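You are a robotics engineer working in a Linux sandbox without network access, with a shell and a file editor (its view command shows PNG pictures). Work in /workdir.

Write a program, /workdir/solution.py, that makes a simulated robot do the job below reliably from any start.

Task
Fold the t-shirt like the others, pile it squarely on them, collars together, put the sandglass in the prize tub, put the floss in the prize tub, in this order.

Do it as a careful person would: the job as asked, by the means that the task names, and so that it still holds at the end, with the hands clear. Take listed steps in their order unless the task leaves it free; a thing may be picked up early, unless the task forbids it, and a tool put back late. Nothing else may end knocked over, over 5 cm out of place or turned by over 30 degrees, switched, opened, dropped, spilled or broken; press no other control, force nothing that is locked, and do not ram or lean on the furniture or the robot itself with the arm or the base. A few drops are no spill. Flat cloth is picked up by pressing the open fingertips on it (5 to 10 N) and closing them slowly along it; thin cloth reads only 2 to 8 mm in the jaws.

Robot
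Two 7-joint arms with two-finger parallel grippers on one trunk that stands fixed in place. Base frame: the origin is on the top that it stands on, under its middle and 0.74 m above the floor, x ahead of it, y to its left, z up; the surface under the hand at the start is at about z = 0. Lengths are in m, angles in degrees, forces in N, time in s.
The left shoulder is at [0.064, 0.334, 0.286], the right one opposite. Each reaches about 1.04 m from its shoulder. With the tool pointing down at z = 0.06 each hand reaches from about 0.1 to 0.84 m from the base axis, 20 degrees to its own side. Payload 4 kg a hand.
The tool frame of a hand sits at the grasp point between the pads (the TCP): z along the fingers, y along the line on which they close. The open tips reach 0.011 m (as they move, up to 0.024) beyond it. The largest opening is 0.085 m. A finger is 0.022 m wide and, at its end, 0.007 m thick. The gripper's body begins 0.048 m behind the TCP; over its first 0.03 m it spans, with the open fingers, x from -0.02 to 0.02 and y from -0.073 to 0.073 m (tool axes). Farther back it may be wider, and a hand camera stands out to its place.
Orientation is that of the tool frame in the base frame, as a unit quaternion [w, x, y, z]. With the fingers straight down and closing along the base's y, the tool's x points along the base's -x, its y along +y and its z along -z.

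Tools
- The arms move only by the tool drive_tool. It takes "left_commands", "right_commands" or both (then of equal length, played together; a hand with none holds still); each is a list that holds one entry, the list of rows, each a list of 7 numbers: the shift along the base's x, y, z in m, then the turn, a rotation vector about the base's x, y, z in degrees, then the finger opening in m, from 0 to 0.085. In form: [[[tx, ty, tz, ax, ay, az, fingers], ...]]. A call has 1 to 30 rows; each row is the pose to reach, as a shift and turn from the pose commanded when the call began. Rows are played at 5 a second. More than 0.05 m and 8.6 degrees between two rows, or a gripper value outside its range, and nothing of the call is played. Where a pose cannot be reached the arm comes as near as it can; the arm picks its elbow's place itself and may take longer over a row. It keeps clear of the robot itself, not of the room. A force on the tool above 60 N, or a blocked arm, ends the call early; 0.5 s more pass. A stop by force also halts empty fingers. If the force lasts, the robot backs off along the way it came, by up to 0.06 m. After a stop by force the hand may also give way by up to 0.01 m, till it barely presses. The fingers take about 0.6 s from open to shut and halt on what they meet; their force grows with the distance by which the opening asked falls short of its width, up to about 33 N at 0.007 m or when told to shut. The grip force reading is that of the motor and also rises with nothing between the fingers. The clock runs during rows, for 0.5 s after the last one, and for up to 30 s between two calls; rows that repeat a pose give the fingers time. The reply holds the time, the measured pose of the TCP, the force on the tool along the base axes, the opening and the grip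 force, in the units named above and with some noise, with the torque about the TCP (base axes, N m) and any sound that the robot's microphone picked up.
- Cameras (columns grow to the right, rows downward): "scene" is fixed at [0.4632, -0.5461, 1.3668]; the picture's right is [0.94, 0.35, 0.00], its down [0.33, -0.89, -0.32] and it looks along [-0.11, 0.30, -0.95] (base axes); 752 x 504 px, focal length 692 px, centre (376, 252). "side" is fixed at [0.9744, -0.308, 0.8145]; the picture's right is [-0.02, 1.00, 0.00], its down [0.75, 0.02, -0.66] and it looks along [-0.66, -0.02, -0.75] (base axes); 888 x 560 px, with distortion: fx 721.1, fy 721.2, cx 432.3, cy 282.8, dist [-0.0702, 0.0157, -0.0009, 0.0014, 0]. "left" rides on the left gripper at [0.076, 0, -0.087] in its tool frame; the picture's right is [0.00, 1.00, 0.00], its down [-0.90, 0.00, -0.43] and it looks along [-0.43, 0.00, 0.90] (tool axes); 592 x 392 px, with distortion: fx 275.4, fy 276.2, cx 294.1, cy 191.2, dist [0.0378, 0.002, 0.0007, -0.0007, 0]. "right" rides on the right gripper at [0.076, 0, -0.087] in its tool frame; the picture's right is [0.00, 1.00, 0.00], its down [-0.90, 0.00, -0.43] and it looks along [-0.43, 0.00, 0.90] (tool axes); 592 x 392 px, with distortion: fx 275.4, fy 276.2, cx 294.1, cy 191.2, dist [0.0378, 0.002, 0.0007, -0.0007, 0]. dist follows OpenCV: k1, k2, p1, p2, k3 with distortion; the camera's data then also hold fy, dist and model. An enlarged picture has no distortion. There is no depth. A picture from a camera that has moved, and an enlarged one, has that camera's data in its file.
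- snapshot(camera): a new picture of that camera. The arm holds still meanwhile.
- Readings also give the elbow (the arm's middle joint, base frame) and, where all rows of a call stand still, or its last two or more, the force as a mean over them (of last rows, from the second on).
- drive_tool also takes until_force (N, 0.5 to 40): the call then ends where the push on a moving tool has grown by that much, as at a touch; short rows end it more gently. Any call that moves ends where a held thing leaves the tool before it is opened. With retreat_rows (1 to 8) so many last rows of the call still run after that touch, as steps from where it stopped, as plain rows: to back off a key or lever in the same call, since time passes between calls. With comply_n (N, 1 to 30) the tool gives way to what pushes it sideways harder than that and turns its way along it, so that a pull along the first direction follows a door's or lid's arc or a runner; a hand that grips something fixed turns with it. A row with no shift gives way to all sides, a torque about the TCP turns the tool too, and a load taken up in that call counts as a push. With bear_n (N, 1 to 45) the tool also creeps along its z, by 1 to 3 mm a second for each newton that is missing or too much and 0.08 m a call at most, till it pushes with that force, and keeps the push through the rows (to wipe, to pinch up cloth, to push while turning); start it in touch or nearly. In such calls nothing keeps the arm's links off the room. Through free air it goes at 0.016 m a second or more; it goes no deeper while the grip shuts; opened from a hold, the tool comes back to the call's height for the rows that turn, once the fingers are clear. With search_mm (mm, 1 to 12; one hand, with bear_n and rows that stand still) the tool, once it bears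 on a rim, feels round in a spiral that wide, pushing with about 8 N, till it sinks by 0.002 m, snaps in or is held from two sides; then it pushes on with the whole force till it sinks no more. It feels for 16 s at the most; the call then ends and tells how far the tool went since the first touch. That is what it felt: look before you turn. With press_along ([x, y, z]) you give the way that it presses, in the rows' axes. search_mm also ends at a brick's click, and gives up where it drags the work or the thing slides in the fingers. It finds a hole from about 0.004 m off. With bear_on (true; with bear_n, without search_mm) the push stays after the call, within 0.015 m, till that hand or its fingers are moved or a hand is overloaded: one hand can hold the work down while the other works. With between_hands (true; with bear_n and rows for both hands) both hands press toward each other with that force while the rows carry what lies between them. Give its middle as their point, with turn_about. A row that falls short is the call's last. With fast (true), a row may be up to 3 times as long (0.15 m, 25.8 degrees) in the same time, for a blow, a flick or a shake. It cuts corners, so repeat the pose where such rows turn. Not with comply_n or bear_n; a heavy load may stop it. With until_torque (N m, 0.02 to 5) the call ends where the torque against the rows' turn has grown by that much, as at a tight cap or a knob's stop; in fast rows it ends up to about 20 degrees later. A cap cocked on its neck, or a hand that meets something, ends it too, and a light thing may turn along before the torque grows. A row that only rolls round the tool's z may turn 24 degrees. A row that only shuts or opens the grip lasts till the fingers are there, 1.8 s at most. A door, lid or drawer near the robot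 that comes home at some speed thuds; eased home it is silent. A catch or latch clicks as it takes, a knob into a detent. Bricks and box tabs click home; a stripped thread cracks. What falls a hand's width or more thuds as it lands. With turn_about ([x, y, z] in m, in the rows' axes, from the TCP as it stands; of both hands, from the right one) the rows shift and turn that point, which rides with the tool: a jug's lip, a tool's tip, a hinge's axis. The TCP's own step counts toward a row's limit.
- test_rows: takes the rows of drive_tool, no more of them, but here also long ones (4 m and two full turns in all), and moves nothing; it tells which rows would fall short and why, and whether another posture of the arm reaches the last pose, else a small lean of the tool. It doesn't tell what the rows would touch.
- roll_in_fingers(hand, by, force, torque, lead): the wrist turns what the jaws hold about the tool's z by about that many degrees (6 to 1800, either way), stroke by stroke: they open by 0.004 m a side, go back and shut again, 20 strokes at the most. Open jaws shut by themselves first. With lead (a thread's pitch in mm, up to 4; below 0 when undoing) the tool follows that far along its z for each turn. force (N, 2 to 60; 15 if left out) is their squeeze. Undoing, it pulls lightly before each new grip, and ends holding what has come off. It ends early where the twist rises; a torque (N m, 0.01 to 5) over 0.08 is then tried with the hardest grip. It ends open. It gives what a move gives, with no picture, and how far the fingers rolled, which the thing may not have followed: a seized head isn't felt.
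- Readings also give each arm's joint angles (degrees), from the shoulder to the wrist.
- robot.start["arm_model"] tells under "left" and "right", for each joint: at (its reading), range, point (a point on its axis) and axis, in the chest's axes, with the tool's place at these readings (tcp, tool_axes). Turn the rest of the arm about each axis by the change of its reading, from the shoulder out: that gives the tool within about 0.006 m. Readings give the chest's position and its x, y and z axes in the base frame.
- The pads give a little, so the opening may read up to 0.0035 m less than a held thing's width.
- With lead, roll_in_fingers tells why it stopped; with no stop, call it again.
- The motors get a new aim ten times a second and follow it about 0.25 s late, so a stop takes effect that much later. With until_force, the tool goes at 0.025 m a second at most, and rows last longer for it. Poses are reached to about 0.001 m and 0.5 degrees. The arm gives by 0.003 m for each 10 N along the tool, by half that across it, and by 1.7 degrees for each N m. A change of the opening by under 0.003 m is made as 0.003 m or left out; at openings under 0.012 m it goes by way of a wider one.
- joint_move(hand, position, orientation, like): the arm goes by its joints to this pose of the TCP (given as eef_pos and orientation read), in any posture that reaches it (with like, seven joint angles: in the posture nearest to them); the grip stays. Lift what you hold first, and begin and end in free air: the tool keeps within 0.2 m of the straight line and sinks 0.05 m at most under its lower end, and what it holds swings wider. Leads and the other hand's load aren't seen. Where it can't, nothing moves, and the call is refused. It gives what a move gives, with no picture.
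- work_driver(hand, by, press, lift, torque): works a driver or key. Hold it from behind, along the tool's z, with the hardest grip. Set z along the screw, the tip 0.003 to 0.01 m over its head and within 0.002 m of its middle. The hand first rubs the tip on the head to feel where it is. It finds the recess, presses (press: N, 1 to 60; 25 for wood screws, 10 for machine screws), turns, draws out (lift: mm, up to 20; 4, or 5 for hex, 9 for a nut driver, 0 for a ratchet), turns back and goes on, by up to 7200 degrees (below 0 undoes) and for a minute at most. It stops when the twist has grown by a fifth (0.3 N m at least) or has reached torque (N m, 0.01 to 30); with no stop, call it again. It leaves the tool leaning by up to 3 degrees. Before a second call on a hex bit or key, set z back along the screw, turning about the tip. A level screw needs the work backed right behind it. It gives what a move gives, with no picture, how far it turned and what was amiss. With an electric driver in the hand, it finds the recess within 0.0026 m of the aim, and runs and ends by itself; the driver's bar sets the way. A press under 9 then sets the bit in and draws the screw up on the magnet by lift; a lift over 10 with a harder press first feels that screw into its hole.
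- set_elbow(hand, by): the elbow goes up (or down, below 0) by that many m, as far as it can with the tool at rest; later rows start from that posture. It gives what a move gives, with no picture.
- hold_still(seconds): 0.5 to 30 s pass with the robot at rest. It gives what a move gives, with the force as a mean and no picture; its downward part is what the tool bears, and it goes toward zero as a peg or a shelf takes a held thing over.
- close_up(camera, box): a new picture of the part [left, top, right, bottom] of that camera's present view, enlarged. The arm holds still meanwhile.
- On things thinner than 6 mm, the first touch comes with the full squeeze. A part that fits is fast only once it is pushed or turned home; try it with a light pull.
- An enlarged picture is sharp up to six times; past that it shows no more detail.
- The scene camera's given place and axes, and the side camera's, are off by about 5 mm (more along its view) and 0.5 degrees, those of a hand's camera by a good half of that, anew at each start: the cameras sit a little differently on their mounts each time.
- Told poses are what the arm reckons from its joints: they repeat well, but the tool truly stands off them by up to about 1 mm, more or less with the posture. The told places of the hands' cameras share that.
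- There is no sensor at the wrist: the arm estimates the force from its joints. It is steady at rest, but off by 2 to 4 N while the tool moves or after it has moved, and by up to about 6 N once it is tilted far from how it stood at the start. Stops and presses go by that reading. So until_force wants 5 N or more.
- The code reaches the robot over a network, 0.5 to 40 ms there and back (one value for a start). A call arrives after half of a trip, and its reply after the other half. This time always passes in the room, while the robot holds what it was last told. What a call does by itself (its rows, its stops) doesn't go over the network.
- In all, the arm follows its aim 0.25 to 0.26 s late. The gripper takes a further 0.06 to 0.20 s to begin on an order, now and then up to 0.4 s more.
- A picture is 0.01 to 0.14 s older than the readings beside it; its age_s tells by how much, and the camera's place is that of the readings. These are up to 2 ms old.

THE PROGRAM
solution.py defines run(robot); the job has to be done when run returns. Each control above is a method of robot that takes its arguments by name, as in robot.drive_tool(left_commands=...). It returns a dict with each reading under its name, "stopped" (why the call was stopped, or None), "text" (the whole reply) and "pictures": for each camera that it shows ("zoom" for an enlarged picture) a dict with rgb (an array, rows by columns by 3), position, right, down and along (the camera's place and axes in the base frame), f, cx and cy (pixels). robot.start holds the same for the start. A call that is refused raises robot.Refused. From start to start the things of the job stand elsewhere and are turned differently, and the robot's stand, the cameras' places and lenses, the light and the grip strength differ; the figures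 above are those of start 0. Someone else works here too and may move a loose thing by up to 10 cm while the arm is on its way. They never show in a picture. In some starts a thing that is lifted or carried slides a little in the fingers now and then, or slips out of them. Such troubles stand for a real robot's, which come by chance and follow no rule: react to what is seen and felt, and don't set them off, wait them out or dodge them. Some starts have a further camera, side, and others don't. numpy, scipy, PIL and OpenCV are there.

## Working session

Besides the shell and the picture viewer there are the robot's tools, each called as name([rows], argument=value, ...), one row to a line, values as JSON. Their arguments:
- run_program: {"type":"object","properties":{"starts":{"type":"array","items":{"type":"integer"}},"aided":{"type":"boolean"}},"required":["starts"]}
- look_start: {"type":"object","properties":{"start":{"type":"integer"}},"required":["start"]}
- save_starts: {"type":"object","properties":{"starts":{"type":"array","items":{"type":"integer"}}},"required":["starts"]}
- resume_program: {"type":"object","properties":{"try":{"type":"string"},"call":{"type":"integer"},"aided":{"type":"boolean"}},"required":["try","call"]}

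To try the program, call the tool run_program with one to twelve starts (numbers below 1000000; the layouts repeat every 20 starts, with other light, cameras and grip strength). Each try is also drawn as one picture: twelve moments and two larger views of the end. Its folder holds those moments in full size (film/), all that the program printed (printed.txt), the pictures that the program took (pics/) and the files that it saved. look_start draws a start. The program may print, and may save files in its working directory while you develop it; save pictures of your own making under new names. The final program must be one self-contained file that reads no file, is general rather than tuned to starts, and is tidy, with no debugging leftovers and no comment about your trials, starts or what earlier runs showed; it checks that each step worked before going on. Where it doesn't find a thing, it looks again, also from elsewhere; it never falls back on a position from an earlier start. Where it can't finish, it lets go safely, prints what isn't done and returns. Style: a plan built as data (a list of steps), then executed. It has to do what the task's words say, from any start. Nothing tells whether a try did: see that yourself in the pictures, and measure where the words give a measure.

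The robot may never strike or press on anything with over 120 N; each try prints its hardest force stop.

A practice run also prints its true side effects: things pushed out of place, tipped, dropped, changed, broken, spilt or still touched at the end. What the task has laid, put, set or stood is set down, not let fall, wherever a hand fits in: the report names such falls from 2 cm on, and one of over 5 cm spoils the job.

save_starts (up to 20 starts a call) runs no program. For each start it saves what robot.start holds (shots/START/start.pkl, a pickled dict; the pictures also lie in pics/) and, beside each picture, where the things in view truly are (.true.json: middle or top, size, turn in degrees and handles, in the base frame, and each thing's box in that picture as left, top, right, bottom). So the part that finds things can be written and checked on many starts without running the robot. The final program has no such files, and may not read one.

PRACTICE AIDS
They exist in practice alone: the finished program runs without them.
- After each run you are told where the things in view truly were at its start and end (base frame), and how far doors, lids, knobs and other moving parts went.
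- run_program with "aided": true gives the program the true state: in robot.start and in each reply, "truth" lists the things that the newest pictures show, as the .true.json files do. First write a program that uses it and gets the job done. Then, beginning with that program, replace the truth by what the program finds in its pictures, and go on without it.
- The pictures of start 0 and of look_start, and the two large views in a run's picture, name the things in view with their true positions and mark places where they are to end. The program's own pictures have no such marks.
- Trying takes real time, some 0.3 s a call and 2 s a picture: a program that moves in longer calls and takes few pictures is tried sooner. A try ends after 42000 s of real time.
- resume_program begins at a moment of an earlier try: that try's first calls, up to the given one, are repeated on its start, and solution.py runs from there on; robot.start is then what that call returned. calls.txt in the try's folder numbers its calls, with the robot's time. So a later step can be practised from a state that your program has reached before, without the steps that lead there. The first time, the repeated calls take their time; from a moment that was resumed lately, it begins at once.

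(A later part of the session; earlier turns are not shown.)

```bash
cd /workdir && cat dev/shirt.py
```

```text
# ---------------------------------------------------------------- the shirt
# The shirt's frame has its origin in the middle of the hem and its x toward the collar.

UNDERARM, SLEEVE_TIP = (0.255, 0.158), (0.328, 0.248)
BODY = mirrored([(0.0, 0.158), UNDERARM, (0.365, 0.135), (0.43, 0.052), (0.42, 0.0)])
SHIRT = mirrored([(0.0, 0.158), UNDERARM, (0.25, 0.197), SLEEVE_TIP, (0.37, 0.185), (0.437, 0.052), (0.426, 0.0)])
HEM_CORNERS, SLEEVE_TIPS = mirrored([(0.0, 0.158)]), mirrored([(0.3, 0.245)])
LAID_BY_SLEEVES = mirrored([(0.0, 0.158), (0.24, 0.158), (0.28, 0.235), (0.3, 0.22), (0.285, 0.0)])
LAID_ASKEW = np.vstack([mirrored([(0.292, 0.243), (0.378, 0.135), (0.425, 0.051), (0.408, 0.0)]),
                        [(0.222, -0.184), (0.247, -0.158), (0.0, -0.158)]])     # from a sleeve and the opposite corner
HALF_WIDTH = 0.09       # of a folded shirt
FLAP = 0.069            # how much of each side is folded in
HOLDS = {"left": 0.065, "right": -0.065}        # how far from its middle line the hands take a folded shirt
BITE = 0.026            # how much of an edge a pinch takes
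ON_CLOTH = 0.029        # the height of the TCP when the fingertips just meet flat cloth
PACKET = rectangle(0.0, 0.215, -HALF_WIDTH, HALF_WIDTH)

FOLD_STATIONS = [
    (1.0, 0.03, {"left": (0.02, -0.15), "right": (0.3, -0.2)}),
    (1.0, 0.03, {"right": (0.02, 0.15), "left": (0.3, 0.2)}),
    (1.0, 0.03, {hand: (0.4, b) for hand, b in HOLDS.items()}),
    (1.0, 0.03, {hand: (0.015, b) for hand, b in HOLDS.items()}),
]


def folded(outline, sides):
    """An outline with the given sides (-1 right, 1 left) folded in."""
    points = outline_points(outline, 0.004)
    points[:, 1] = np.clip(points[:, 1], -HALF_WIDTH if -1 in sides else -1, HALF_WIDTH if 1 in sides else 1)
    return points


STRIP = folded(BODY, (-1, 1))


@dataclass
class Grip:
    """A pinch: where the fingertips shut and, on an edge, the way into the cloth and the tilt that way."""
    xy: np.ndarray
    yaw: float
    opening: float = 0.04
    inward: tuple = (0.0, 0.0)
    tilt: float = 0.0

    def pose(self, hand, z, share=1.0):
        """The pose with a share of the opening left; on an edge the inner finger keeps its place."""
        lean = least_lean(hand, at(self.xy, ON_CLOTH), self.yaw, np.multiply(self.inward, self.tilt), 15)
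        xy = self.xy - np.multiply(self.inward, share * self.opening / 2)
        return on_tips(aim(at(xy, z), self.yaw, lean, share * self.opening))

    def hover(self, hand, z):
        pose = self.pose(hand, z)
        return aim(pose[:3], self.yaw, least_lean(hand, pose[:3], wish=pose[4:6], most=30), self.opening)

    def too_far(self, hand):
        pose = self.pose(hand, ON_CLOTH)
        return norm(skeleton(hand, pose[:3], pose[4:6])[1] - SHOULDER[hand]) > UPPER_ARM + FOREARM - 0.005


def edge_grip(edge, inward, yaw, bite=BITE, tilt=5.0):
    """A pinch with one finger down on the table outside an edge, which it sweeps against the other."""
    return Grip(edge + bite * toward(inward), yaw, bite + 0.012, toward(inward), tilt)


@dataclass
class Match:
    """How an outline lies on the cloth: the share of it that is covered, and the cloth's share outside it."""
    frame: Frame
    cover: float
    stray: float

    @property
    def fit(self):
        return self.cover - self.stray


class Cloth:
    """The loose shirt as seen from above."""

    def __init__(self, blob):
        self.mask = filled(blob)
        self.print = print_on(self.mask, blob)
        self.points, self.contour = points_of(self.mask), contour_of(self.mask)
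        self.centre = self.points.mean(0)
        self.outside = distance_to(self.mask) - distance_to(~self.mask)

    def hem_error(self, frame):
        """How far the cloth's edge is at most from the hem and the lower sides of a shirt in this frame."""
        rim = outline_points(rectangle(0.0, 0.2, -0.158, 0.158), 0.01)
        return np.abs(sample(self.outside, frame.world(rim[rim[:, 0] < 0.12]), 1)).max()

    def sleeves_show(self, frame):
        """Whether both sleeves lie beside the body rather than under it."""
        a, b = frame.local(self.points).T
        return min(np.count_nonzero((a > 0.22) & (side * b > 0.165)) for side in (1, -1)) * RES ** 2 > 0.0016

    def tip_near(self, place, within=0.045):
        """The outermost point of the cloth near a place."""
        away = norm(self.contour - place)
        near = self.contour[away <= max(within, away.min() + 0.01)]
        return near[np.argmax(near @ unit(place - self.centre))]

    def tip_grip(self, tip):
        """A pinch on a tip, across the line from there into the cloth."""
        inward = unit(self.points[norm(self.points - tip) < 0.05].mean(0) - tip)
        return Grip(tip + 0.018 * inward, heading(inward))

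    def hem_grips(self, frame):
        """Pinches on the hem next to its left and right corners."""
        left, right = (self.tip_near(corner, 0.03) for corner in frame.world(HEM_CORNERS))
        hem, inset = Frame((left + right) / 2, heading(left - right) - 90), norm(left - right) / 2 - 0.018
        return [edge_grip(hem.world((self.extent(hem, 0, -1, (b - 0.008, b + 0.008)), b)), hem.angle, hem.angle + 90)
                for b in (inset, -inset)]

    def extent(self, frame, axis, sign, band):
        """How far the cloth reaches along one of a frame's axes, within a band of the other."""
        local = frame.local(self.points)
        inside = local[(local[:, 1 - axis] >= min(band)) & (local[:, 1 - axis] <= max(band))]
        if len(inside) < 50:
            raise Spoiled("there is no cloth where the shirt should lie")
        return sign * np.percentile(sign * inside[:, axis], 99.8)

    def edge(self, frame, side, start, end):
        """Where a side's edge runs for the most part between two places along a frame."""
        return np.median([self.extent(frame, 1, side, (a, a + 0.01)) for a in np.arange(start, end, 0.01)])

    def match(self, core, whole, about=None):
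        """Lays an outline on the cloth, at any angle or about a given one; all but its core may be tucked away."""
        rim = np.vstack([outline_points(core, 0.008), outline_points(whole, 0.008)])
        inner = inner_points(whole, 0.014)
        near_edge, soft_mask = np.exp(-(self.outside / 0.009) ** 2), np.clip(0.5 - self.outside / 0.016, 0, 1)

        def score(frame):
            return 0.5 * sample(near_edge, frame.world(rim), 1).mean(-1) + sample(soft_mask, frame.world(inner), 1).mean(-1)

        shifts = np.array(list(itertools.product(np.arange(-0.06, 0.061, 0.012), repeat=2)))
        guesses = []
        for angle in range(0, 360, 6) if about is None else about + np.arange(-24, 25, 6):
            origins = Frame(self.centre + shifts, angle).world(-inner.mean(0))
            scores = score(Frame(origins[:, None], angle))
            guesses.append((scores.max(), *origins[np.argmax(scores)] * 200, angle))
        fits = [optimize.minimize(lambda p: -score(Frame(p[:2] / 200, p[2])), guess[1:], method="Nelder-Mead",
                                  options={"initial_simplex": guess[1:] + np.eye(4, 3), "xatol": 0.05})
                for guess in sorted(guesses)[-4:]]
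        x, y, angle = min(fits, key=lambda fit: fit.fun).x
        frame = Frame(np.array([x, y]) / 200, wrap(angle))
        core_mask = painted(frame.world(core))
        stray = self.mask & ~grown(painted(frame.world(whole)), 0.012)
        return Match(frame, area_of(core_mask & (self.outside < 0.006)) / area_of(core_mask),
                     area_of(stray) / area_of(core_mask))


@dataclass
class Pile:
    """The folded shirts: the frame is in their middle, with x from the collars to the fold."""
    frame: Frame
    length: float
    width: float
    top: float

    def zone(self, margin):
        a, b = self.length / 2 + margin, self.width / 2 + margin
        return painted(self.frame.world(rectangle(-a, a, -b, b)))


def folded_shirts(rgb, seen):
    """The patches of a top view that are wholly in view and look like a folded shirt, each with its print."""
    cloth, found = orange(rgb) & seen, []
    for blob in blobs(cloth, 0.015):
        mask = filled(blob)
        frame, length, width = enclosing_box(contour_of(mask))
        tooth = print_on(mask, cloth)
        if tooth.any() and area_of(mask) > 0.83 * length * width and 0.15 < width < length < 0.28:
            found.append((mask, tooth))
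    return found


# ---------------------------------------------------------------- looking

class Eyes:
    """Takes pictures with the hands' cameras."""

    def __init__(self, robot, arms):
        self.robot, self.arms, self.gain = robot, arms, {}

    def picture(self, hand, box=CLEAR_BOX):
        picture = dict(self.robot.close_up(camera=hand, box=box)["pictures"]["zoom"])
        rgb = np.asarray(picture["rgb"], np.uint8)
        if hand not in self.gain:
            self.gain[hand] = 110 / table_colour(rgb)
        picture["rgb"] = np.clip(rgb * self.gain[hand], 0, 255).astype(np.uint8)
        return picture

    @staticmethod
    def view(hands, xy, height, yaws):
        """The hand and pose that best bring a camera straight over a place, as high as asked if that is in reach."""
        options = []
        for hand, yaw, z in itertools.product(hands, yaws, height - np.arange(0, 0.15, 0.02)):
            pose = aim((0, 0, 0), yaw, -12 * toward(yaw))
            pose[:3] = at(xy, max(z, 0.26)) - tool_rotation(pose).apply(CAMERA_ON_TOOL)
            cost = strain(hand, pose[:3], pose[4:6]) + 0.4 * (height - z) + 3e-4 * abs(yaw - 180)
            options.append((cost + abs(within_wrist(hand, pose, yaw) - yaw) - 0.02 * SIDE[hand] * xy[1], hand, pose))
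        return min(options, key=lambda option: option[0])[1:]

    def look(self, xy, height, hands=HANDS, yaws=(180, 135, 225, 90, 270)):
        """A picture from above a place, with the other hand out of the way."""
        hand, pose = self.view(hands, xy, height, yaws)
        if not self.arms.laden[hand]:
            pose[6] = OPEN
        self.arms.travel({hand: pose, OTHER[hand]: rest_pose(OTHER[hand])})
        return self.picture(hand)

    def look_with_both(self, x, spread):
        goals = dict(self.view([hand], (x, SIDE[hand] * spread), 0.63, [180]) for hand in HANDS)
        for pose in goals.values():
            pose[6] = OPEN
        self.arms.travel(goals)
        return [self.picture(hand) for hand in HANDS]


def rest_pose(hand):
    return aim((0.46, SIDE[hand] * 0.37, 0.26), 180.0, (0.0, 0.0))
```

```bash
cd /workdir && sed -n 1,320p dev/job.py
```

```text
# ---------------------------------------------------------------- handling cloth

HOVER = 0.16            # the height at which empty hands come over their work
ARC, END_HEIGHT, PAST, END_LEAN, PILE_SWEEP, PILE_RISE = 1.0, 0.044, 0.0, 25, 0.02, 0.1
SWEEP = 0.035           # how far the fingers smooth an edge that they have laid down
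CAMERAS_APART = {"left": 270.0, "right": 90.0}      # yaws that let the hands work side by side
SIGNS = {"tub": (green, 0.002), "sandglass": (purple, 0.00012), "floss": (blue, 0.00012)}    # colour, least area
PLACES = np.array(list(itertools.product(np.arange(0.14, 0.72, 0.015), np.arange(-0.39, 0.4, 0.015))))


@dataclass
class Prize:
    """A small thing: how high it stands, and where it goes in the tub, from the tub's middle."""
    height: float
    spot: tuple
    neighbour: str


PRIZES = {"sandglass": Prize(0.07, (0.026, 0.017), "floss"), "floss": Prize(0.042, (0.02, 0.008), "sandglass")}
FLOOR, RIM = 0.006, 0.037       # the heights of the tub's and the tray's floors, and of the tub's rim


@dataclass
class Sling:
    """Cloth in one or two hands: a frame between them, and each hand's offset and yaw in that frame."""
    frame: Frame
    offset: dict
    yaw: dict

    @staticmethod
    def of(grips, frame):
        return Sling(frame, {hand: frame.local(grip.xy) for hand, grip in grips.items()},
                     {hand: grip.yaw - frame.angle for hand, grip in grips.items()})

    def path(self, *stops, z=ON_CLOTH):
        """The legs through some stops (frame, height, outward lean, longest step); a repeated stop is a pause."""
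        now, legs = np.r_[self.frame.origin, z, self.frame.angle, 0.0], []
        for frame, z, lean, step in stops:
            goal = np.r_[frame.origin, z, frame.angle, lean]
            count = math.ceil(max(norm((goal - now)[:3]) / step, abs(goal[3] - now[3]) / 12, 1))
            for p in np.linspace(now, goal, count + 1)[1:]:
                places = {hand: at(Frame(p[:2], p[3]).world(offset), p[2]) for hand, offset in self.offset.items()}
                legs.append({hand: on_tips(easy(hand, place, p[3] + self.yaw[hand], lean=p[4])) for hand, place in places.items()})
            now = goal
        return legs

    def laying(self, centre, target, length, spare=0.0, z=ON_CLOTH):
        """The legs that hang cloth of some length up over its centre and draw it down until the hands stand at the
        target; the spare part of its length is let down in a heap first."""
        start, first = self.frame, target.ahead(length - spare + 0.045)
        lift = Frame(start.origin + 0.3 * (centre - start.origin), start.angle)
        high = Frame((centre + first.origin) / 2, start.angle + 0.4 * (target.angle - start.angle))
        hanging, down = (first, length + 0.05, 0, 0.05), (target, 0.031, 0, 0.04)
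        return self.path((lift, max(z, 0.17), 0, 0.06), (high, length + 0.055, 0, 0.07), hanging, hanging,
                         (first, length - spare + 0.05, 0, 0.05), (target.ahead(0.06), 0.072, 0, 0.06), down, down, z=z)


@dataclass
class Lay:
    """A way to lay the shirt: with these pinches, so that the start frame between them becomes the target."""
    cost: float
    grips: dict
    start: Frame
    target: Frame
    spare: float = 0.0


def pair_frame(grips, left_side=1):
    """The frame between two hands' pinches that has the left hand on the given side of its x."""
    left, right = (grips[hand].xy for hand in HANDS)
    return Frame((left + right) / 2, 90 + wrap(heading(left - right) - 90) - 90 * left_side)


def grip_effort(grips):
    """How awkward it is to reach two pinches; with the arms well crossed it cannot be done."""
    points = {hand: grip.xy for hand, grip in grips.items()}
    crossing = max(points["right"][1] - points["left"][1], 0)
    if crossing > 0.11 or any(grip.too_far(hand) for hand, grip in grips.items()):
        return np.inf
    return effort(TABLE, [(2.0, ON_CLOTH, points)]) + 0.6 * crossing


def laying_stations(held, length, spare=0.0):
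    hanging = {hand: np.add(xy, (length - spare + 0.04, 0)) for hand, xy in held.items()}
    return [(0.5, 0.03, held), (1.3, length + 0.05, hanging)]


def drape(span, depth, width):
    """The room that hanging cloth takes when it is drawn down onto the table."""
    return mirrored([(-0.02, span / 2 + 0.03), (0.7 * depth, width / 2), (depth, min(0.12, width / 2))])


class Job:
    """The robot's knowledge of the table and the skills that the plan's steps call."""

    def __init__(self, robot):
        self.arms = Arms(robot)
        self.eyes = Eyes(robot, self.arms)
        self.room = self.edge = self.pile = self.shirt = None
        self.places = {}

    # ---- the table

    def survey(self):
        """Finds the things on the table and the free room between them."""
        for x, spread in ((0.49, 0.22), (0.4, 0.2), (0.56, 0.32)):
            pictures = self.eyes.look_with_both(x, spread)
            rgb, seen = top_view(pictures)
            edge = far_edge(rgb, seen)
            seen &= painted(rectangle(0.1, edge + 0.05, -0.7, 0.7))
            things = {name: blobs(colour(rgb) & seen, least) for name, (colour, least) in SIGNS.items()}
            piles = [mask for mask, _ in folded_shirts(rgb, seen)]
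            if all(things.values()) and (piles or self.pile):
                break
        else:
            raise Trouble("not everything on the table can be found")
        self.places.update({name: points_of(found[0]).mean(0) for name, found in things.items()})
        if piles:
            leftmost = max((points_of(mask).mean(0) for mask in piles), key=lambda xy: xy[1])
            if self.pile is None or 0.04 < norm(leftmost - self.pile.frame.origin) < 0.15:
                self.measure_pile(leftmost)
        loose = blobs(orange(rgb) & seen & ~self.pile.zone(0.05), 0.004)
        self.places["shirt"] = points_of(loose[0]).mean(0) if loose else None
        taken = (self.pile.zone(0.015) | things["tub"][0] | grown(things["sandglass"][0] | things["floss"][0], 0.03)
                 | painted(rectangle(0.0, 0.07, -0.75, 0.75)))
        for hand in HANDS:
            taken |= painted(SHOULDER[hand][:2] + 0.06 * toward(np.arange(0, 360, 30)))
        self.room, self.edge = distance_to(taken) - distance_to(~taken), edge

    def clearance(self, points, overhang=0.0):
        """How far points are from the things on the table and from its far edge."""
        return np.minimum(sample(self.room, points), self.edge + 0.015 + overhang - points[..., 0])

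    def measure_pile(self, xy):
        """Measures the pile from straight above; the first time a fingertip also feels how high it is."""
        for height in (0.5, 0.6, 0.55, 0.62):
            picture = self.eyes.look(xy, height, ["left"])
            found = folded_shirts(*top_view([picture], 0.05))
            if found:
                mask, tooth = min(found, key=lambda shirt: norm(points_of(shirt[0]).mean(0) - xy))
                xy = points_of(mask).mean(0)
                if norm(xy - picture["position"][:2]) < 0.06:
                    break
        if not found:
            raise Trouble("the pile is not in view")
        top, eye = self.pile.top if self.pile else self.feel_height("left", xy), picture["position"]
        outline, mark = (eye[:2] + (points - eye[:2]) * (eye[2] - top) / (eye[2] - 0.05)
                         for points in (contour_of(mask), points_of(tooth)))
        frame, length, width = enclosing_box(outline)
        frame.angle = wrap(frame.angle + 180 * (frame.local(mark).mean(0)[0] < 0))
        self.pile = Pile(frame, length, width, top)

    def feel_height(self, hand, xy):
        above = easy(hand, at(xy, 0.135), 180.0, 0.0)
        if not (self.arms.travel({hand: above}) and self.touch_down(hand, 0.035, 0.003)):
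            raise Trouble("the pile's height cannot be felt")
        top = self.arms.position(hand)[2] - TIP
        self.arms.move({hand: above}, fast=True)
        return top

    def see_cloth(self, z=0.005):
        """Looks at the loose shirt, from further places as long as it is not wholly in view."""
        xy, pictures = self.places["shirt"], []
        for _ in range(4):
            xy = np.clip(xy, (0.28, -0.45), (0.6, 0.45))
            pictures.append(self.eyes.look(xy, 0.63))
            rgb, seen = top_view(pictures, z)
            found = blobs(orange(rgb) & seen & ~self.pile.zone(0.01), 0.01)
            found = [blob for blob in found if area_of(blob & ~self.pile.zone(0.06)) > 0.003]
            if not found:
                raise Spoiled("the shirt is not where it was left")
            cloth = Cloth(found[0])
            cut = cloth.contour[sample(distance_to(~seen), cloth.contour) < 0.004]
            if not len(cut):
                break
            xy = (cut[np.argmax(norm(cut - xy))] + cloth.centre) / 2
        self.places["shirt"] = (cloth.points.min(0) + cloth.points.max(0)) / 2
        return cloth

    def find_places(self, footprint, stations, angles, overhang=0.0):
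        """For each angle the frame in which a footprint has room and the stations are easy to reach, with its cost."""
        points = np.vstack([outline_points(footprint, 0.03), inner_points(footprint, 0.05)])
        for angle in angles:
            room = self.clearance(Frame(PLACES[:, None], angle).world(points), overhang).min(1)
            cost = 2 * np.maximum(0.025 - room, 0) + 0.15 * np.maximum(0.08 - room, 0) + 5e-5 * abs(wrap(angle, 90))
            likely = np.argsort(cost)[:400]
            cost = cost[likely] + effort(Frame(PLACES[likely], angle), stations)
            yield cost.min(), Frame(PLACES[likely[np.argmin(cost)]], angle)

    def has_room(self, grips):
        return self.clearance(np.array([grip.xy for grip in grips])).min() > 0.025

    # ---- taking cloth up and laying it down

    def ready_for(self, grips, legs, level=0.0):
        """Brings the hands over their pinches; tells if these and the path after them are in reach."""
        above = {hand: grip.hover(hand, level + HOVER) for hand, grip in grips.items()}
        down = {hand: grip.pose(hand, level + ON_CLOTH) for hand, grip in grips.items()}
        return self.arms.travel({hand: rest_pose(hand) for hand in HANDS} | above) and self.arms.reaches(down, *legs)

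    def pinch(self, grips, level=0.0):
        """Presses the open fingertips on the cloth and closes them slowly along it."""
        z = level + ON_CLOTH
        self.arms.move(*({hand: grip.pose(hand, height) for hand, grip in grips.items()} for height in (z + 0.03, z)),
                       fast=True)
        closing = [{hand: grip.pose(hand, z, share) + np.r_[0.0006, 0.0006, np.zeros(5)] * (-1) ** k
                    for hand, grip in grips.items()} for k, share in enumerate((0.75, 0.5, 0.3, 0.0, 0.0))]
        self.arms.move({hand: aim() for hand in grips} | {"rows": 2}, *closing, bear_n=7)
        self.arms.laden.update({hand: True for hand in grips})
        if len(self.holders()) < len(grips):
            self.release(grips)
            raise Trouble("the fingers missed the cloth")

    def holders(self):
        return [hand for hand in HANDS if self.arms.laden[hand] and self.arms.opening(hand) > 0.0012]

    def release(self, hands, opening=0.03, sweep=(0.0, 0.0), rise=0.0):
        """Opens the hands and lifts them; a sweep before that smooths a pinched edge out."""
        ends = {hand: self.arms.pose[hand][:3] + at(sweep, rise) for hand in hands}
        clear = {hand: easy(hand, end + (0.12 - rise) * UP, self.arms.pose[hand][3]) for hand, end in ends.items()}
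        swept = [{hand: aim(end) for hand, end in ends.items()} | {"step": 0.015 + rise / 2}] if any(sweep) else []
        self.arms.move({hand: aim(grip=opening) for hand in hands}, *swept, clear, fast=True)
        self.arms.laden.update({hand: False for hand in hands})

    def carry(self, legs):
        """Moves held cloth; if that fails, what is still held is laid down in the open."""
        hands = self.holders()
        if not self.arms.move(*legs, fast=True) or self.holders() != hands:
            self.lay_aside()
            raise Spoiled("the shirt slipped or the arms were held up")

    def lay_aside(self):
        keeper = self.holders()[:1]
        free = [hand for hand in HANDS if self.arms.laden[hand] and hand not in keeper]
        if free:
            self.release(free)
            self.arms.travel({hand: rest_pose(hand) for hand in free})
        for hand in keeper:
            pose = self.arms.pose[hand].copy()
            for _, target in sorted(self.strand_places(hand), key=lambda place: place[0]):
                sling = Sling.of({hand: Grip(pose[:2], pose[3])}, Frame(pose[:2], target.angle))
                legs = sling.laying(pose[:2], target, 0.49, z=pose[2])
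                if self.arms.reaches(*legs) and self.arms.move(*legs, fast=True):
                    self.release(keeper)
                    return

    def lay(self, cloth, options, length):
        """Lays the shirt in the easiest of some ways that is in reach; gives where the hands let go."""
        for option in sorted((option for option in options if option.cost < np.inf), key=lambda option: option.cost)[:10]:
            start, target = option.start, option.target
            ends = {hand: target.world(start.local(grip.xy)) for hand, grip in option.grips.items()}
            grips = {hand: replace(grip, yaw=best_yaw(hand, grip.yaw, [(grip.xy, 0), (ends[hand], target.angle - start.angle)]))
                     for hand, grip in option.grips.items()}
            legs = Sling.of(grips, start).laying(cloth.centre, target, length, option.spare)
            if self.ready_for(grips, legs):
                self.pinch(grips)
                self.carry(legs)
                by_edge = any(grip.tilt for grip in grips.values())
                self.release(grips, 0.024 if by_edge else 0.04, -SWEEP * by_edge * toward(target.angle))
                self.places["shirt"] = target.world(((length - option.spare) / 2 - 0.02, 0.0))
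                return list(ends.values())
        return None

    # ---- spreading

    def strand_places(self, hand):
        stations = laying_stations({hand: (0.0, 0.0)}, 0.49) + [(0.5, 0.03, {hand: (0, 0), OTHER[hand]: (0.46, 0)})]
        return self.find_places(drape(0.02, 0.5, 0.2), stations, -90 * SIDE[hand] + np.arange(-70, 71, 10))

    def lay_by_tip(self, cloth, away_from):
        """Hangs the shirt from its farthest tip and draws it out; the end that trails is then a true corner."""
        tips, options = cloth.contour[::3], []
        for hand in HANDS:
            merit = (norm(tips - away_from) - 2 * np.maximum(0.05 - self.clearance(tips), 0)
                     - 3 * strain(hand, at(tips, ON_CLOTH)) - 0.01 * np.abs(tips[:, 1] - SHOULDER[hand][1]))
            grip = cloth.tip_grip(tips[np.argmax(merit)])
            places = sorted(self.strand_places(hand), key=lambda place: place[0])[:4]
            options += [Lay(0.3 * cost - merit.max(), {hand: grip},
                            Frame(grip.xy, target.angle + wrap(grip.yaw - target.angle)), target) for cost, target in places]
        return self.lay(cloth, options, 0.49)

    def lay_by_corners(self, cloth, corners):
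        """Hangs the shirt from two of its tips and draws it down toward the robot."""
        grips = [cloth.tip_grip(corner) for corner in corners]
        if not self.has_room(grips):
            return None
        span = norm(grips[0].xy - grips[1].xy)
        stations = laying_stations({hand: (0.0, SIDE[hand] * span / 2) for hand in HANDS}, 0.33)
        stations.append((0.7, 0.03, {hand: (0.29, SIDE[hand] * 0.15) for hand in HANDS}))
        places = sorted(self.find_places(drape(span, 0.33, 0.38), stations, range(-50, 51, 10)), key=lambda place: place[0])
        orders = [dict(zip(hands, grips)) for hands in itertools.permutations(HANDS)]
        return self.lay(cloth, [Lay(cost + grip_effort(taken), taken, pair_frame(taken), target)
                                for taken in orders for cost, target in places[:4]], 0.33)

    def lay_by_hem(self, cloth, frame):
        """Lays the shirt from its hem's corners: ready to fold, or else turned a quarter toward that."""
        grips = cloth.hem_grips(frame)
        if not self.has_room(grips):
            return None
        half, options = norm(grips[0].xy - grips[1].xy) / 2, []
        face_down, other = (dict(zip(hands, grips[::-1 if self.face_up(cloth, frame) else 1]))
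                            for hands in itertools.permutations(HANDS))
        for taken, side, spare in [(face_down, 1, 0.0), *itertools.product([other], (1, -1), (0.0, 0.08))]:
            held = {hand: (BITE, side * SIDE[hand] * half) for hand in HANDS}
            stations, extra = laying_stations(held, 0.42, spare), grip_effort(taken)
            if extra == np.inf:
                continue
            if taken is face_down:
                places = self.find_places(SHIRT, stations + FOLD_STATIONS, range(-40, 41, 5))
            else:
                stations += [(2.0, 0.03, held), (2.0, 0.03, {hand: held[OTHER[hand]] for hand in HANDS})]
                places = self.find_places(np.minimum(SHIRT, (0.44 - spare, 1)), stations,
                                          np.array([0, 10, 170, 180]) - 90 * side, 0.06)
                extra += 0.15 + spare / 2
            options += [Lay(cost + extra, taken, pair_frame(taken, side), target.ahead(BITE), spare)
                        for cost, target in sorted(places, key=lambda place: place[0])[:4]]
        return self.lay(cloth, options, 0.42)

    @staticmethod
```

```bash
cd /workdir && sed -n 320,610p dev/job.py; cat dev/plan.py; cat dev/trace.py dev/exp.py dev/full.sh
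```

```text
    @staticmethod
    def face_up(cloth, frame):
        chest = painted(frame.world(rectangle(0.17, 0.27, -0.08, 0.08)))
        return area_of(cloth.print & chest) > 0.0005

    def take_off_pile(self):
        """Takes a badly piled shirt back onto the table."""
        grips = {"left": Grip(self.pile.frame.origin, 180.0)}
        if not self.ready_for(grips, [], self.pile.top):
            raise Trouble("the shirt on the pile is out of reach")
        self.pinch(grips, self.pile.top + 0.006)
        self.arms.move({"left": easy("left", at(self.pile.frame.origin, 0.4), 180.0), "step": 0.04}, fast=True)
        self.lay_aside()
        raise Trouble("the shirt had to be taken off the pile")

    def spread(self):
        """Unfolds the shirt corner by corner until it lies flat and face down with its hem toward the robot."""
        self.survey()
        if self.places["shirt"] is None:
            self.take_off_pile()
        done, ends = [None], []
        for _ in range(24):
            cloth = self.see_cloth()
            laid_by_hem = done[-1] == "hem"
            whole = cloth.match(BODY, SHIRT, heading(cloth.centre - np.mean(ends, 0)) if laid_by_hem else None)
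            flat = whole.cover > 0.985 and whole.stray < 0.012 and cloth.hem_error(whole.frame) < 0.016
            if (flat and not self.face_up(cloth, whole.frame) and abs(whole.frame.angle) < 50
                    and effort(whole.frame, FOLD_STATIONS) < 0.12):
                self.shirt = whole.frame
                return
            for how, lay, handle in self.next_lays(cloth, whole, flat, [cloth.tip_near(end) for end in ends], done):
                ends = lay(cloth, handle)
                if ends:
                    done.append(how)
                    break
            else:
                raise Trouble("no way to lay the shirt is in reach")
        raise Trouble("the shirt does not come to lie flat")

    def next_lays(self, cloth, whole, flat, ends, done):
        """The lays that suit the cloth's shape, the most advanced first: (name, skill, what it takes hold of)."""
        shapes = [whole] + [cloth.match(outline, outline)
                            for outline in (LAID_BY_SLEEVES, LAID_ASKEW, LAID_ASKEW * (1, -1)) if 0.45 < whole.cover < 0.9]
        hem = min((shape.frame for shape in shapes[:2]), key=cloth.hem_error)
        if (cloth.hem_error(hem) < 0.03 and whole.cover > 0.62 and done[-4:] != ["hem"] * 4
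                and (flat or done[-1] != "hem" or abs(hem.angle) > 50 and done[-2] != "hem")):
            yield "hem", self.lay_by_hem, hem
        best = max(shapes, key=lambda shape: shape.fit)
        if best.fit > 0.68 and done[-1] != "tip" and done[-2:] != ["sleeves"] * 2:
            yield "sleeves", self.lay_by_corners, [cloth.tip_near(tip) for tip in best.frame.world(SLEEVE_TIPS)]
        if done[-1] == "ends":
            trailing = cloth.contour[np.argmax(np.abs((cloth.contour - ends[0]) @ leftward(ends[1] - ends[0])))]
            partner = ends[int(norm(trailing - ends[1]) > norm(trailing - ends[0]) + 0.08)]
            yield "trailing", self.lay_by_corners, [partner, cloth.tip_near(trailing, 0.03)]
        anchor = ends[0] if done[-1] == "tip" else cloth.centre
        farthest = cloth.contour[np.argmax(norm(cloth.contour - anchor))]
        if done[-1] == "tip" and norm(farthest - anchor) > 0.43:
            yield "ends", self.lay_by_corners, [anchor, farthest]
        yield "tip", self.lay_by_tip, anchor

    # ---- folding

    def see_shirt(self, core, whole, z, least_cover=0.93, most_stray=0.04):
        """Looks at the shirt, which must have the given outline, and updates its frame."""
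        cloth = self.see_cloth(z)
        match = cloth.match(core, whole, self.shirt.angle)
        if match.cover < least_cover or match.stray > most_stray:
            raise Spoiled("the shirt has not the shape that it should have by now")
        self.shirt = match.frame
        return cloth

    def fold_over(self, starts, ends, yaws, inward, end_height, arc=0.88):
        """Lays an edge over from the start points to the end points, in the shirt's frame, with the cloth hanging plumb."""
        inward, grips, legs = self.shirt.angle + inward, {}, []
        for hand, xy in starts.items():
            xy = self.shirt.world(xy)
            grips[hand] = edge_grip(xy, inward, within_wrist(hand, xy, self.shirt.angle + yaws[hand]))
        ways = {hand: self.shirt.world(xy) - BITE * toward(inward) - grips[hand].xy for hand, xy in ends.items()}
        count = 2 * max(3, round(max(map(norm, ways.values())) / 0.05))
        for share in np.linspace(0, 1, count + 1)[np.r_[1:count + 1, count]]:
            low, rise = ON_CLOTH + (end_height - ON_CLOTH) * share, arc * min(share, 1 - share)
            legs.append({hand: on_tips(easy(hand, at(grip.xy + ways[hand] * share, low + rise * norm(ways[hand])), grip.yaw))
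                         for hand, grip in grips.items()})
        if not self.ready_for(grips, legs):
            raise Spoiled("the fold is out of reach")
        self.pinch(grips)
        self.carry(legs)
        self.release(grips, 0.024, SWEEP * toward(inward))

    def fold_side(self, side, done):
        """Folds one side with its sleeve onto the back; the sides that are done lie folded already."""
        cloth = self.see_shirt(folded(BODY, done), folded(SHIRT, done), 0.005)
        local = self.shirt.local(cloth.contour)
        sleeve = local[(local[:, 0] > 0.3) & (local[:, 0] < 0.33)]
        tip = sleeve[np.argmax(sleeve @ (0.1, side))]
        near, far = HANDS if side < 0 else HANDS[::-1]
        starts = {near: (0.018, cloth.extent(self.shirt, 1, side, (0.01, 0.035))), far: tip - (0.0, 0.004 * side)}
        crease = cloth.edge(self.shirt, side, 0.02, 0.16) - side * FLAP
        ends = {hand: (a, 2 * crease - b) for hand, (a, b) in starts.items()}
        self.fold_over(starts, ends, {near: 180, far: 180}, -90 * side, 0.036)

    def tuck_in(self):
        """Folds in what still sticks out at the sides, such as a sleeve that lay under the shirt."""
        for _ in range(3):
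            local = self.see_shirt(STRIP, STRIP, 0.01).contour
            local = self.shirt.local(local)
            a, b = local[np.argmax(np.abs(local[:, 1]))]
            if abs(b) < HALF_WIDTH + 0.016:
                return
            hand, side = ("left", 1) if b > 0 else ("right", -1)
            self.fold_over({hand: (a, b)}, {hand: (a, side * (HALF_WIDTH - 0.01 - 2 * BITE))}, {hand: 180}, -90 * side, 0.04)
        raise Spoiled("something keeps sticking out at the side")

    def fold_half(self):
        """Folds the hem over onto the shoulders."""
        cloth = self.see_shirt(STRIP, STRIP, 0.01)
        shoulders = cloth.extent(self.shirt, 0, 1, (-HALF_WIDTH, HALF_WIDTH)) - 0.014
        starts = {hand: (cloth.extent(self.shirt, 0, -1, (b - 0.01, b + 0.01)), b) for hand, b in HOLDS.items()}
        self.fold_over(starts, {hand: (shoulders + PAST, b) for hand, b in HOLDS.items()}, CAMERAS_APART, 0, END_HEIGHT, ARC)
        self.places["shirt"] = self.shirt.world((0.32, 0.0))

    def pile_up(self):
        """Lifts the folded shirt by its open end and draws it down onto the pile, fold first and front up."""
        self.measure_pile(self.pile.frame.origin)
        cloth = self.see_shirt(PACKET, PACKET, 0.015, 0.9, 0.06)
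        frame, top = self.shirt, self.pile.top
        self.check_square(cloth, frame.ahead(PACKET[:, 0].mean()))
        fold, collar = (cloth.extent(frame, 0, way, (-0.07, 0.07)) for way in (-1, 1))
        edges = {hand: cloth.extent(frame, 0, 1, (b - 0.01, b + 0.01)) for hand, b in HOLDS.items()}
        hem = fold + 0.422 - (collar - fold)
        line = min(hem, *edges.values()) - 0.034
        grips = {hand: edge_grip(frame.world((a, HOLDS[hand])), frame.angle + 180, frame.angle + CAMERAS_APART[hand], a - line)
                 for hand, a in edges.items()}
        start, end = frame.ahead(line), self.pile.frame.ahead(0.1 - (line - fold))
        over, down = (end.ahead(0.225), top + 0.275, 0, 0.05), (end, top + 0.037, END_LEAN, 0.03)
        legs = Sling.of(grips, start).path(
            (start.ahead(-0.045), 0.13, 0, 0.05), (start.ahead(-0.155), 0.25, 0, 0.05),
            (start.ahead(-0.165), top + 0.275, 0, 0.05), over, over, over,
            (end.ahead(0.215), top + 0.216, 0, 0.03), (end.ahead(0.06), top + 0.086, 0.6 * END_LEAN, 0.03), down, down)
        if not self.ready_for(grips, legs):
            raise Trouble("the way to the pile is out of reach")
        self.pinch(grips)
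        self.carry(legs)
        self.release(HANDS, 0.03, -PILE_SWEEP * toward(end.angle), PILE_RISE)
        self.check_pile()

    def check_pile(self):
        """Makes sure that the shirt lies square on the pile with its print smooth and in its place."""
        picture = self.eyes.look(self.pile.frame.origin, 0.52, ["left"])
        rgb, seen = top_view([picture], self.pile.top + 0.012)
        found = blobs(orange(rgb) & seen & self.pile.zone(0.15), 0.015)
        if not found:
            raise Spoiled("the pile is not in view")
        cloth, frame = Cloth(found[0]), self.pile.frame
        self.check_square(cloth, frame)
        if area_of(cloth.print) < 0.0043 or (np.abs(frame.local(points_of(cloth.print)).mean(0) - (0.038, 0)) > (0.024, 0.02)).any():
            raise Spoiled("the front of the folded shirt is not smooth and straight")

    def check_square(self, cloth, frame):
        """Makes sure that cloth is a folded shirt of the pile's size, square about a frame's origin."""
        outline, size = frame.local(cloth.contour), np.array([self.pile.length, self.pile.width]) + 0.01
        if (np.abs(outline) > size / 2 + 0.021).any():
            raise Spoiled("the folded shirt does not lie square")
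        edges = {side: cloth.edge(frame, side, -0.08, 0.08) for side in (1, -1)}
        if edges[1] - edges[-1] > size[1] + 0.02 or any((side * (outline[:, 1] - b)).max() > 0.014 for side, b in edges.items()):
            raise Spoiled("something sticks out of the folded shirt")

    # ---- the prizes

    def sign_of(self, name, picture, z, near):
        """The points of a thing's colour in a picture, taken at the height z, or None."""
        rgb, seen = top_view([picture], z)
        colour, least = SIGNS[name]
        found = blobs(colour(rgb) & seen & (distance_to(painted(near + rectangle(0, RES, 0, RES))) < 0.2), least / 2)
        if not found:
            return None
        close = grown(found[0], 0.055)
        return np.vstack([points_of(blob) for blob in found if (blob & close).any()])

    def find(self, name, z, hand="right"):
        """Brings the camera straight over a thing; gives its box, with the picture."""
        for attempt in range(6):
            picture = self.eyes.look(self.places[name], z + 0.26, [hand])
            points = self.sign_of(name, picture, z, self.places[name])
            if points is None:
                self.survey()
                continue
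            frame, length, width = enclosing_box(points)
            off, self.places[name] = norm(frame.origin - self.places[name]), frame.origin
            if off < 0.015:
                return frame, length, width, picture
        raise Trouble(f"the {name} cannot be found")

    def still_at(self, name, hand, z, frame, length, width):
        """Whether a thing, seen from where the hand is now, still lies in its box."""
        points = self.sign_of(name, self.eyes.picture(hand, NEAR_BOX), z, frame.origin)
        if points is None:
            return False
        inside = (np.abs(frame.local(points)) < (length / 2 + 0.008, width / 2 + 0.008)).all(1)
        return inside.mean() > (0.9 if name == "tub" else 0.4)

    def touch_down(self, hand, z, step):
        """Lowers a hand to a height or until it meets something; tells if it met something."""
        self.arms.move({hand: aim(at(self.arms.pose[hand], z)), "step": step}, until_force=6)
        return bool(self.arms.last["stopped"])

    def grasp(self, name, hand):
        """Takes a prize across its narrow side; gives its height and the height of the TCP over its foot."""
        prize = PRIZES[name]
        frame, length, width, picture = self.find(name, FLOOR + prize.height, hand)
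        slim = length > 1.45 * width
        standing = slim == (name == "floss")
        height = prize.height if standing else 0.022
        if not standing:
            frame, length, width = enclosing_box(self.sign_of(name, picture, height, frame.origin))
        neighbour = self.sign_of(prize.neighbour, picture, RIM, frame.origin)
        way = frame.angle if slim or not standing or neighbour is None else heading(neighbour.mean(0) - frame.origin)
        level = FLOOR + max(height - 0.01, 0.024)
        hover = easy(hand, at(frame.origin, FLOOR + height + 0.06), best_yaw(hand, way, [(frame.origin, 0)]), OPEN)
        if not self.arms.travel({hand: hover}):
            raise Trouble(f"the hand does not get to the {name}")
        if not self.still_at(name, hand, FLOOR + height, frame, length, width):
            raise Trouble(f"the {name} has moved")
        self.arms.move({hand: aim(at(frame.origin, FLOOR + height + 0.035), grip=min(width + 0.026, OPEN))})
        if self.touch_down(hand, level, 0.005) and self.arms.position(hand)[2] > level + 0.008:
            self.release([hand], OPEN)
            raise Trouble(f"the fingers met something on their way to the {name}")
        shut = max(width - 0.012, 0.0)
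        self.arms.move({hand: aim(grip=shut), "rows": 2})
        self.arms.laden[hand] = True
        if self.arms.opening(hand) < shut + 0.003:
            self.release([hand], width + 0.026)
            raise Trouble(f"the fingers missed the {name}")
        return self.arms.position(hand)[2] - FLOOR

    def check_held(self, name, hand):
        if self.arms.opening(hand) < self.arms.pose[hand][6] + 0.003:
            self.release([hand], 0.05)
            raise Trouble(f"the {name} slipped from the fingers")

    def in_tub(self, name, tub, picture):
        points = self.sign_of(name, picture, RIM, tub.origin)
        return points is not None and (np.abs(tub.local(points.mean(0))) < (0.052, 0.048)).all()

    def spot_in_tub(self, name, tub, picture):
        """The prize's spot in that quarter of the tub which is farthest from the other prize."""
        prize = PRIZES[name]
        spots = tub.world(np.array(list(itertools.product((1, -1), repeat=2))) * prize.spot)
        if not self.in_tub(prize.neighbour, tub, picture):
            return spots[np.argmin(spots[:, 0])]
        other = self.sign_of(prize.neighbour, picture, RIM, tub.origin)
        return spots[np.argmax(norm(spots[:, None] - other).min(1))]

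    def put_in_tub(self, name):
        """Sets a prize down in the tub and makes sure that it is there."""
        hand = "right"
        tub, length, width, picture = self.find("tub", RIM, hand)
        if self.in_tub(name, tub, picture):
            return
        spot = tub.local(self.spot_in_tub(name, tub, picture))
        hang = self.grasp(name, hand)
        high = RIM + PRIZES["sandglass"].height + hang
        self.arms.move({hand: aim(at(self.arms.pose[hand], high))})
        for _ in range(3):
            self.check_held(name, hand)
            xy = tub.world(spot)
            self.arms.move({hand: easy(hand, at(xy, high), best_yaw(hand, tub.angle, [(xy, 0)]))})
            self.check_held(name, hand)
            if self.still_at("tub", hand, RIM, tub, length, width):
                break
            moved, length, width, _ = self.find("tub", RIM, hand)
            tub = Frame(moved.origin, tub.angle + wrap(moved.angle - tub.angle, 180))
        self.arms.move({hand: aim(at(self.arms.pose[hand], RIM + hang + 0.015))})
        self.check_held(name, hand)
        self.touch_down(hand, FLOOR + hang - 0.005, 0.003)
        self.release([hand], self.arms.opening(hand) + 0.012)
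        self.places[name] = tub.world(spot)
        tub, _, _, picture = self.find("tub", RIM, hand)
        if not self.in_tub(name, tub, picture):
            raise Trouble(f"the {name} is not in the tub")

    def stand_clear(self):
        """Lets go of whatever is held, low over the table, and takes the hands away."""
        for hand in HANDS:
            if self.arms.laden[hand]:
                self.touch_down(hand, 0.035, 0.005)
                self.release([hand], 0.05)
        self.arms.travel({hand: rest_pose(hand) for hand in HANDS})

# ---------------------------------------------------------------- the plan

@dataclass
class Step:
    what: str
    skill: object
    arguments: tuple = ()
    tries: int = 4


PLAN = [
    Step("spread the t-shirt face down", Job.spread, tries=8),
    Step("fold in its right side", Job.fold_side, (-1, ())),
    Step("fold in its left side", Job.fold_side, (1, (-1,))),
    Step("tuck in what sticks out", Job.tuck_in),
    Step("fold it in half", Job.fold_half),
    Step("lay it on the pile", Job.pile_up),
    Step("put the sandglass in the prize tub", Job.put_in_tub, ("sandglass",), tries=6),
    Step("put the floss in the prize tub", Job.put_in_tub, ("floss",), tries=6),
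]


def run(robot):
    """Works through the plan; a step that fails is tried again, and a spoiled shirt starts the plan anew."""
    job, index, failures = Job(robot), 0, [0] * len(PLAN)
    while index < len(PLAN):
        step = PLAN[index]
        try:
            step.skill(job, *step.arguments)
            index += 1
        except (Trouble, robot.Refused) as trouble:
            print(f"{step.what}: {trouble}")
            failures[index] += 1
            job.stand_clear()
            if failures[index] >= step.tries:
                print("Not done:", "; ".join(rest.what for rest in PLAN[index:]))
                return
            if isinstance(trouble, Spoiled):
                index = 0
    job.stand_clear()

def _wrap(cls,name,pre=False):
    f=getattr(cls,name)
    def g(self,*a,**k):
        arms=getattr(self,'arms',self)
        short=lambda v: np.round(v,3).tolist() if isinstance(v,np.ndarray) and v.size<9 else ({x:short(y) for x,y in v.items()} if isinstance(v,dict) else ([short(x) for x in v] if isinstance(v,(list,tuple)) else (round(float(v),3) if isinstance(v,float) else ((short(v.origin),short(float(v.angle))) if isinstance(v,Frame) else ((short(v.frame),short(v.cover),short(v.stray)) if isinstance(v,Match) else (short(v.xy),short(float(v.yaw))) if isinstance(v,Grip) else (v if isinstance(v,(str,int,bool)) or v is None else type(v).__name__))))))
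        if pre: LOG('>>',name,short(a))
        r=f(self,*a,**k)
        if isinstance(arms,Arms): P('  <'+name+' '+str(short(r))[:150],arms.last)
        else: LOG('  <'+name,short(r))
        return r
    setattr(cls,name,g)
for n in 'survey measure_pile lay_by_tip lay_by_corners lay_by_hem pinch fold_side tuck_in fold_half fold_over pile_up check_pile lay_aside take_off_pile put_in_tub grasp find stand_clear'.split(): _wrap(Job,n,True)
for n in 'carry release touch_down still_at feel_height ready_for'.split(): _wrap(Job,n)
for n in 'repose'.split(): _wrap(Arms,n,True)
_wrap(Cloth,'match')
_re=Arms.raise_elbow
def _raise(self,hand):
    a=self.last; _re(self,hand)
    if self.last is not a: LOG('  elbow',hand,a[hand+'_joint angles'],a['clock'],'->',self.last[hand+'_joint angles'],self.last['clock'])
Arms.raise_elbow=_raise
_mv=Arms.move
def _move(self,*a,**k):
    r=_mv(self,*a,**k)
    if not r: LOG('  SHORT',self.last['stopped'],[l for l in self.last.get('text','').split('\n') if 'short' in l or 'reach' in l])
    return r
Arms.move=_move
_mp=Job.measure_pile
def _m(self,xy):
    _mp(self,xy); LOG('  pile',self.pile)
Job.measure_pile=_m
_pic=Eyes.picture
_N=[0]
def _p(self,hand,box=CLEAR_BOX):
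    r=_pic(self,hand,box); _N[0]+=1; LOG('  pic',_N[0],hand,np.round(r['position'],3)); return r
Eyes.picture=_p
_print=print
def print(*a): LOG('!!',*a); _print(*a)

CAP=450
_see=Job.see_cloth
def _s(self,z=0.005):
    if self.arms.last['clock']>CAP+80*(z>0.005):
        for step in PLAN: step.tries=0
        raise Trouble('time cap')
    return _see(self,z)
Job.see_cloth=_s
_vd=Arms.verdict
def _v(self,*legs):
    t=_vd(self,*legs)
    if 'fall short' in t: LOG('  UNREACH' if len(legs)>1 else '  travel',t[:330].replace('\n',' '))
    return t
Arms.verdict=_v
_cn=Job.check_square
def _c(self,cloth,frame):
    o=frame.local(cloth.contour); T=frame.local(points_of(cloth.print)).mean(0) if cloth.print.any() else np.zeros(2)
    LOG('  neat a %.3f %.3f b %.3f %.3f edges %.3f %.3f tooth %.4f %.3f %.3f'%(o[:,0].min(),o[:,0].max(),o[:,1].min(),o[:,1].max(),cloth.edge(frame,-1,-0.08,0.08),cloth.edge(frame,1,-0.08,0.08),area_of(cloth.print),*T))
    try: return _cn(self,cloth,frame)
    except Spoiled as e:
        if not LENIENT: raise
        print('ignored:',e)
Job.check_square=_c
LENIENT=False
_la=Sling.laying
def _l(self,centre,target,depth,spare=0.0,z=ON_CLOTH):
    LOG('  laying',np.round(self.frame.origin,3),round(self.frame.angle),'->',np.round(target.origin,3),round(target.angle),spare,{h:(np.round(self.offset[h],3).tolist(),round(self.yaw[h])) for h in self.offset})
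    return _la(self,centre,target,depth,spare,z)
Sling.laying=_l
_nl=Job.next_lays
def _n(self,cloth,whole,flat,ends,done):
    LOG('  state cover %.3f stray %.3f hem %.3f flat %s up %s'%(whole.cover,whole.stray,cloth.hem_error(whole.frame),flat,self.face_up(cloth,whole.frame)),cloth.sleeves_show(whole.frame))
    for x in _nl(self,cloth,whole,flat,ends,done):
        LOG('>> try',x[0]); yield x
Job.next_lays=_n
_rel=Job.release
def _rl(self,hands,*a,**k):
    LOG('  held',[self.arms.opening(h) for h in hands]); return _rel(self,hands,*a,**k)
Job.release=_rl

LENIENT=True
CAP=330
_order=[100,101,102,103,104,105,106,107,110,113,117,119]
if START in _order:
    _k=_order.index(START)
    ARC=(0.9,1.0,1.1)[_k%3]; END_HEIGHT=(0.04,0.048)[_k//3%2]
    if _k%2: PILE_SWEEP,PILE_RISE,END_LEAN=0.035,0.015,10
    LOG('config',ARC,END_HEIGHT,PAST,END_LEAN,PILE_SWEEP,PILE_RISE)
    PLAN[:]=PLAN[:-2]
    for _s in PLAN[1:]: _s.tries=1
#!/bin/bash
cd /workdir; cat dev/base.py dev/see.py dev/shirt.py dev/job.py dev/dbg.py dev/trace.py dev/plan.py "$@" > solution.py; python3 -c "import solution"
```

```bash
cd /workdir && cat dev/piles.py dev/multi.py dev/brief.py dev/dbg.py; ls runs/019_start101 runs/019_start101/pics | head -60; python3 dev/piles.py runs/019_start100 runs/019_start101 runs/019_start102 runs/019_start103 runs/019_start104 runs/019_start105
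```

```text
# usage: piles.py RUNDIR... : packet before the carry, and the pile after it
import sys,glob,re; sys.path.insert(0,'/workdir/dev')
from ov import *
ims=[]
for d in sys.argv[1:]:
    fs=sorted(glob.glob(d+'/pics/*zoom.png')); L=open(d+'/log.txt').read().split('\n')
    idx=[i for i,l in enumerate(L) if l.startswith('>> check_pile')]
    if not idx: continue
    i=idx[-1]
    after=next(int(l.split()[1]) for l in L[i:] if l.startswith('  pic'))
    before=after-1
    for n,z in ((before,0.015),(after,0.065)):
        c=load(fs[n-1]); x,y=c['position'][:2]
        o=ov(fs[n-1],x-0.16,x+0.16,y-0.16,y+0.16,z,0.0008); ims.append(o)
mont(ims[0::2]+ims[1::2],'/workdir/v/m.png',len(ims)//2,400)
# usage: multi.py COLS WIDTH RUN:START:pic[,pic..] ...   top view centred on the camera
import sys,glob; sys.path.insert(0,'/workdir/dev')
from ov import *
ims=[]
R=float(sys.argv[3])
for a in sys.argv[4:]:
    run,st,ps=a.split(':'); fs=sorted(glob.glob(f'/workdir/runs/{int(run):03d}_start{st}/pics/*zoom.png'))
    ns=[]
    for p in ps.split(','):
        ns+=list(range(int(p.split('-')[0]),int(p.split('-')[1])+1)) if '-' in p else [int(p)]
    for n in ns:
        c=load(fs[n-1]); x,y=c['position'][:2]
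        o=ov(fs[n-1],x-R,x+R,y-R,y+R,0.005,R/350); cv2.putText(o,f'{st} p{n}',(10,60),0,1.5,(0,0,255),3); ims.append(o)
mont(ims,'/workdir/v/m.png',int(sys.argv[1]),int(sys.argv[2]))
import sys,re
for d in sys.argv[1:]:
    print('==',d); out=[]; clk=0; folding=False
    for l in open(d+'/log.txt'):
        m=re.search(r'clk ([\d.]+)',l)
        if m: clk=float(m.group(1))
        if l.startswith('  pic'): out.append('p'+l.split()[1])
        elif l.startswith('  <match') and folding:
            v=re.findall(r'-?[\d.]+',l); out.append('[%s %s]'%(v[3],v[4]))
        elif l.startswith('  state'):
            v=l.split(); out.append('[%s %s h%s%s%s]'%(v[2],v[4],v[6],' FLAT'*(v[8]=='True'),' UP'*(v[10]=='True')))
        elif l.startswith('>> try'): out.append(l.split()[2].upper()+'@%d'%clk)
        elif l.startswith('>> survey'): folding=False
        elif re.match(r'>> (fold_side|tuck_in|fold_half|pile_up|put_in|lay_aside|take_off)',l): out.append(l.split()[1].upper()+'@%d'%clk); folding=True
        elif l.startswith('!!'): out.append('!!'+l.split(':')[-1].strip()[:30]+'\n')
        elif l.startswith('>> repose'): out.append('r')
        elif l.startswith('  SHORT'): out.append('s')
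        elif l.startswith('  UNREACH'): out.append('U')
        elif l.startswith('  travel'): out.append('t')
        elif l.startswith('  neat'): out.append('{'+l[7:-1]+'}')
        elif l.startswith('  elbow'): out.append('e')
    print(' '.join(out),'END@%d'%clk)

import os, json, time
T0 = time.time()
START=int(os.getcwd().split('start')[-1].split('_')[0]) if 'start' in os.getcwd() else -1
RUN=int(os.path.basename(os.getcwd())[:3]) if 'start' in os.getcwd() else -1
def truth(r,name):
    for t in r.get('truth',[]):
        if t['name']==name and 'centre' in t: return t
def LOG(*a):
    with open('log.txt','a') as f: f.write(' '.join(map(str,a))+'\n')
def P(m,r,tr=False):
    s=truth(r,'orange t-shirt')
    LOG(m,'real',round(time.time()-T0),'clk',r.get('clock'),r['stopped'],*[(h[0],r.get(h+'_eef_pos'),r.get(h+'_ft_force'),r.get(h+'_opening'),[round(j) for j in r[h+'_joint angles']]) for h in HANDS if h+'_opening' in r],
      (s.get('own_corners'),s.get('neck'),s.get('lies_open'),s.get('top_z')) if s and tr else '')
runs/019_start101:
calls.txt
film
film.png
log.txt
pics
printed.txt
solution.py

runs/019_start101/pics:
000_left.json
000_left.png
000_right.json
000_right.png
000_scene.json
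000_scene.png
000_side.json
000_side.png
003_zoom.json
003_zoom.png
004_zoom.json
004_zoom.png
008_zoom.json
008_zoom.png
017_zoom.json
017_zoom.png
031_zoom.json
031_zoom.png
046_zoom.json
046_zoom.png
058_zoom.json
058_zoom.png
073_zoom.json
073_zoom.png
087_zoom.json
087_zoom.png
090_zoom.json
090_zoom.png
102_zoom.json
102_zoom.png
114_zoom.json
114_zoom.png
117_zoom.json
117_zoom.png
131_zoom.json
131_zoom.png
134_zoom.json
134_zoom.png
148_zoom.json
148_zoom.png
```

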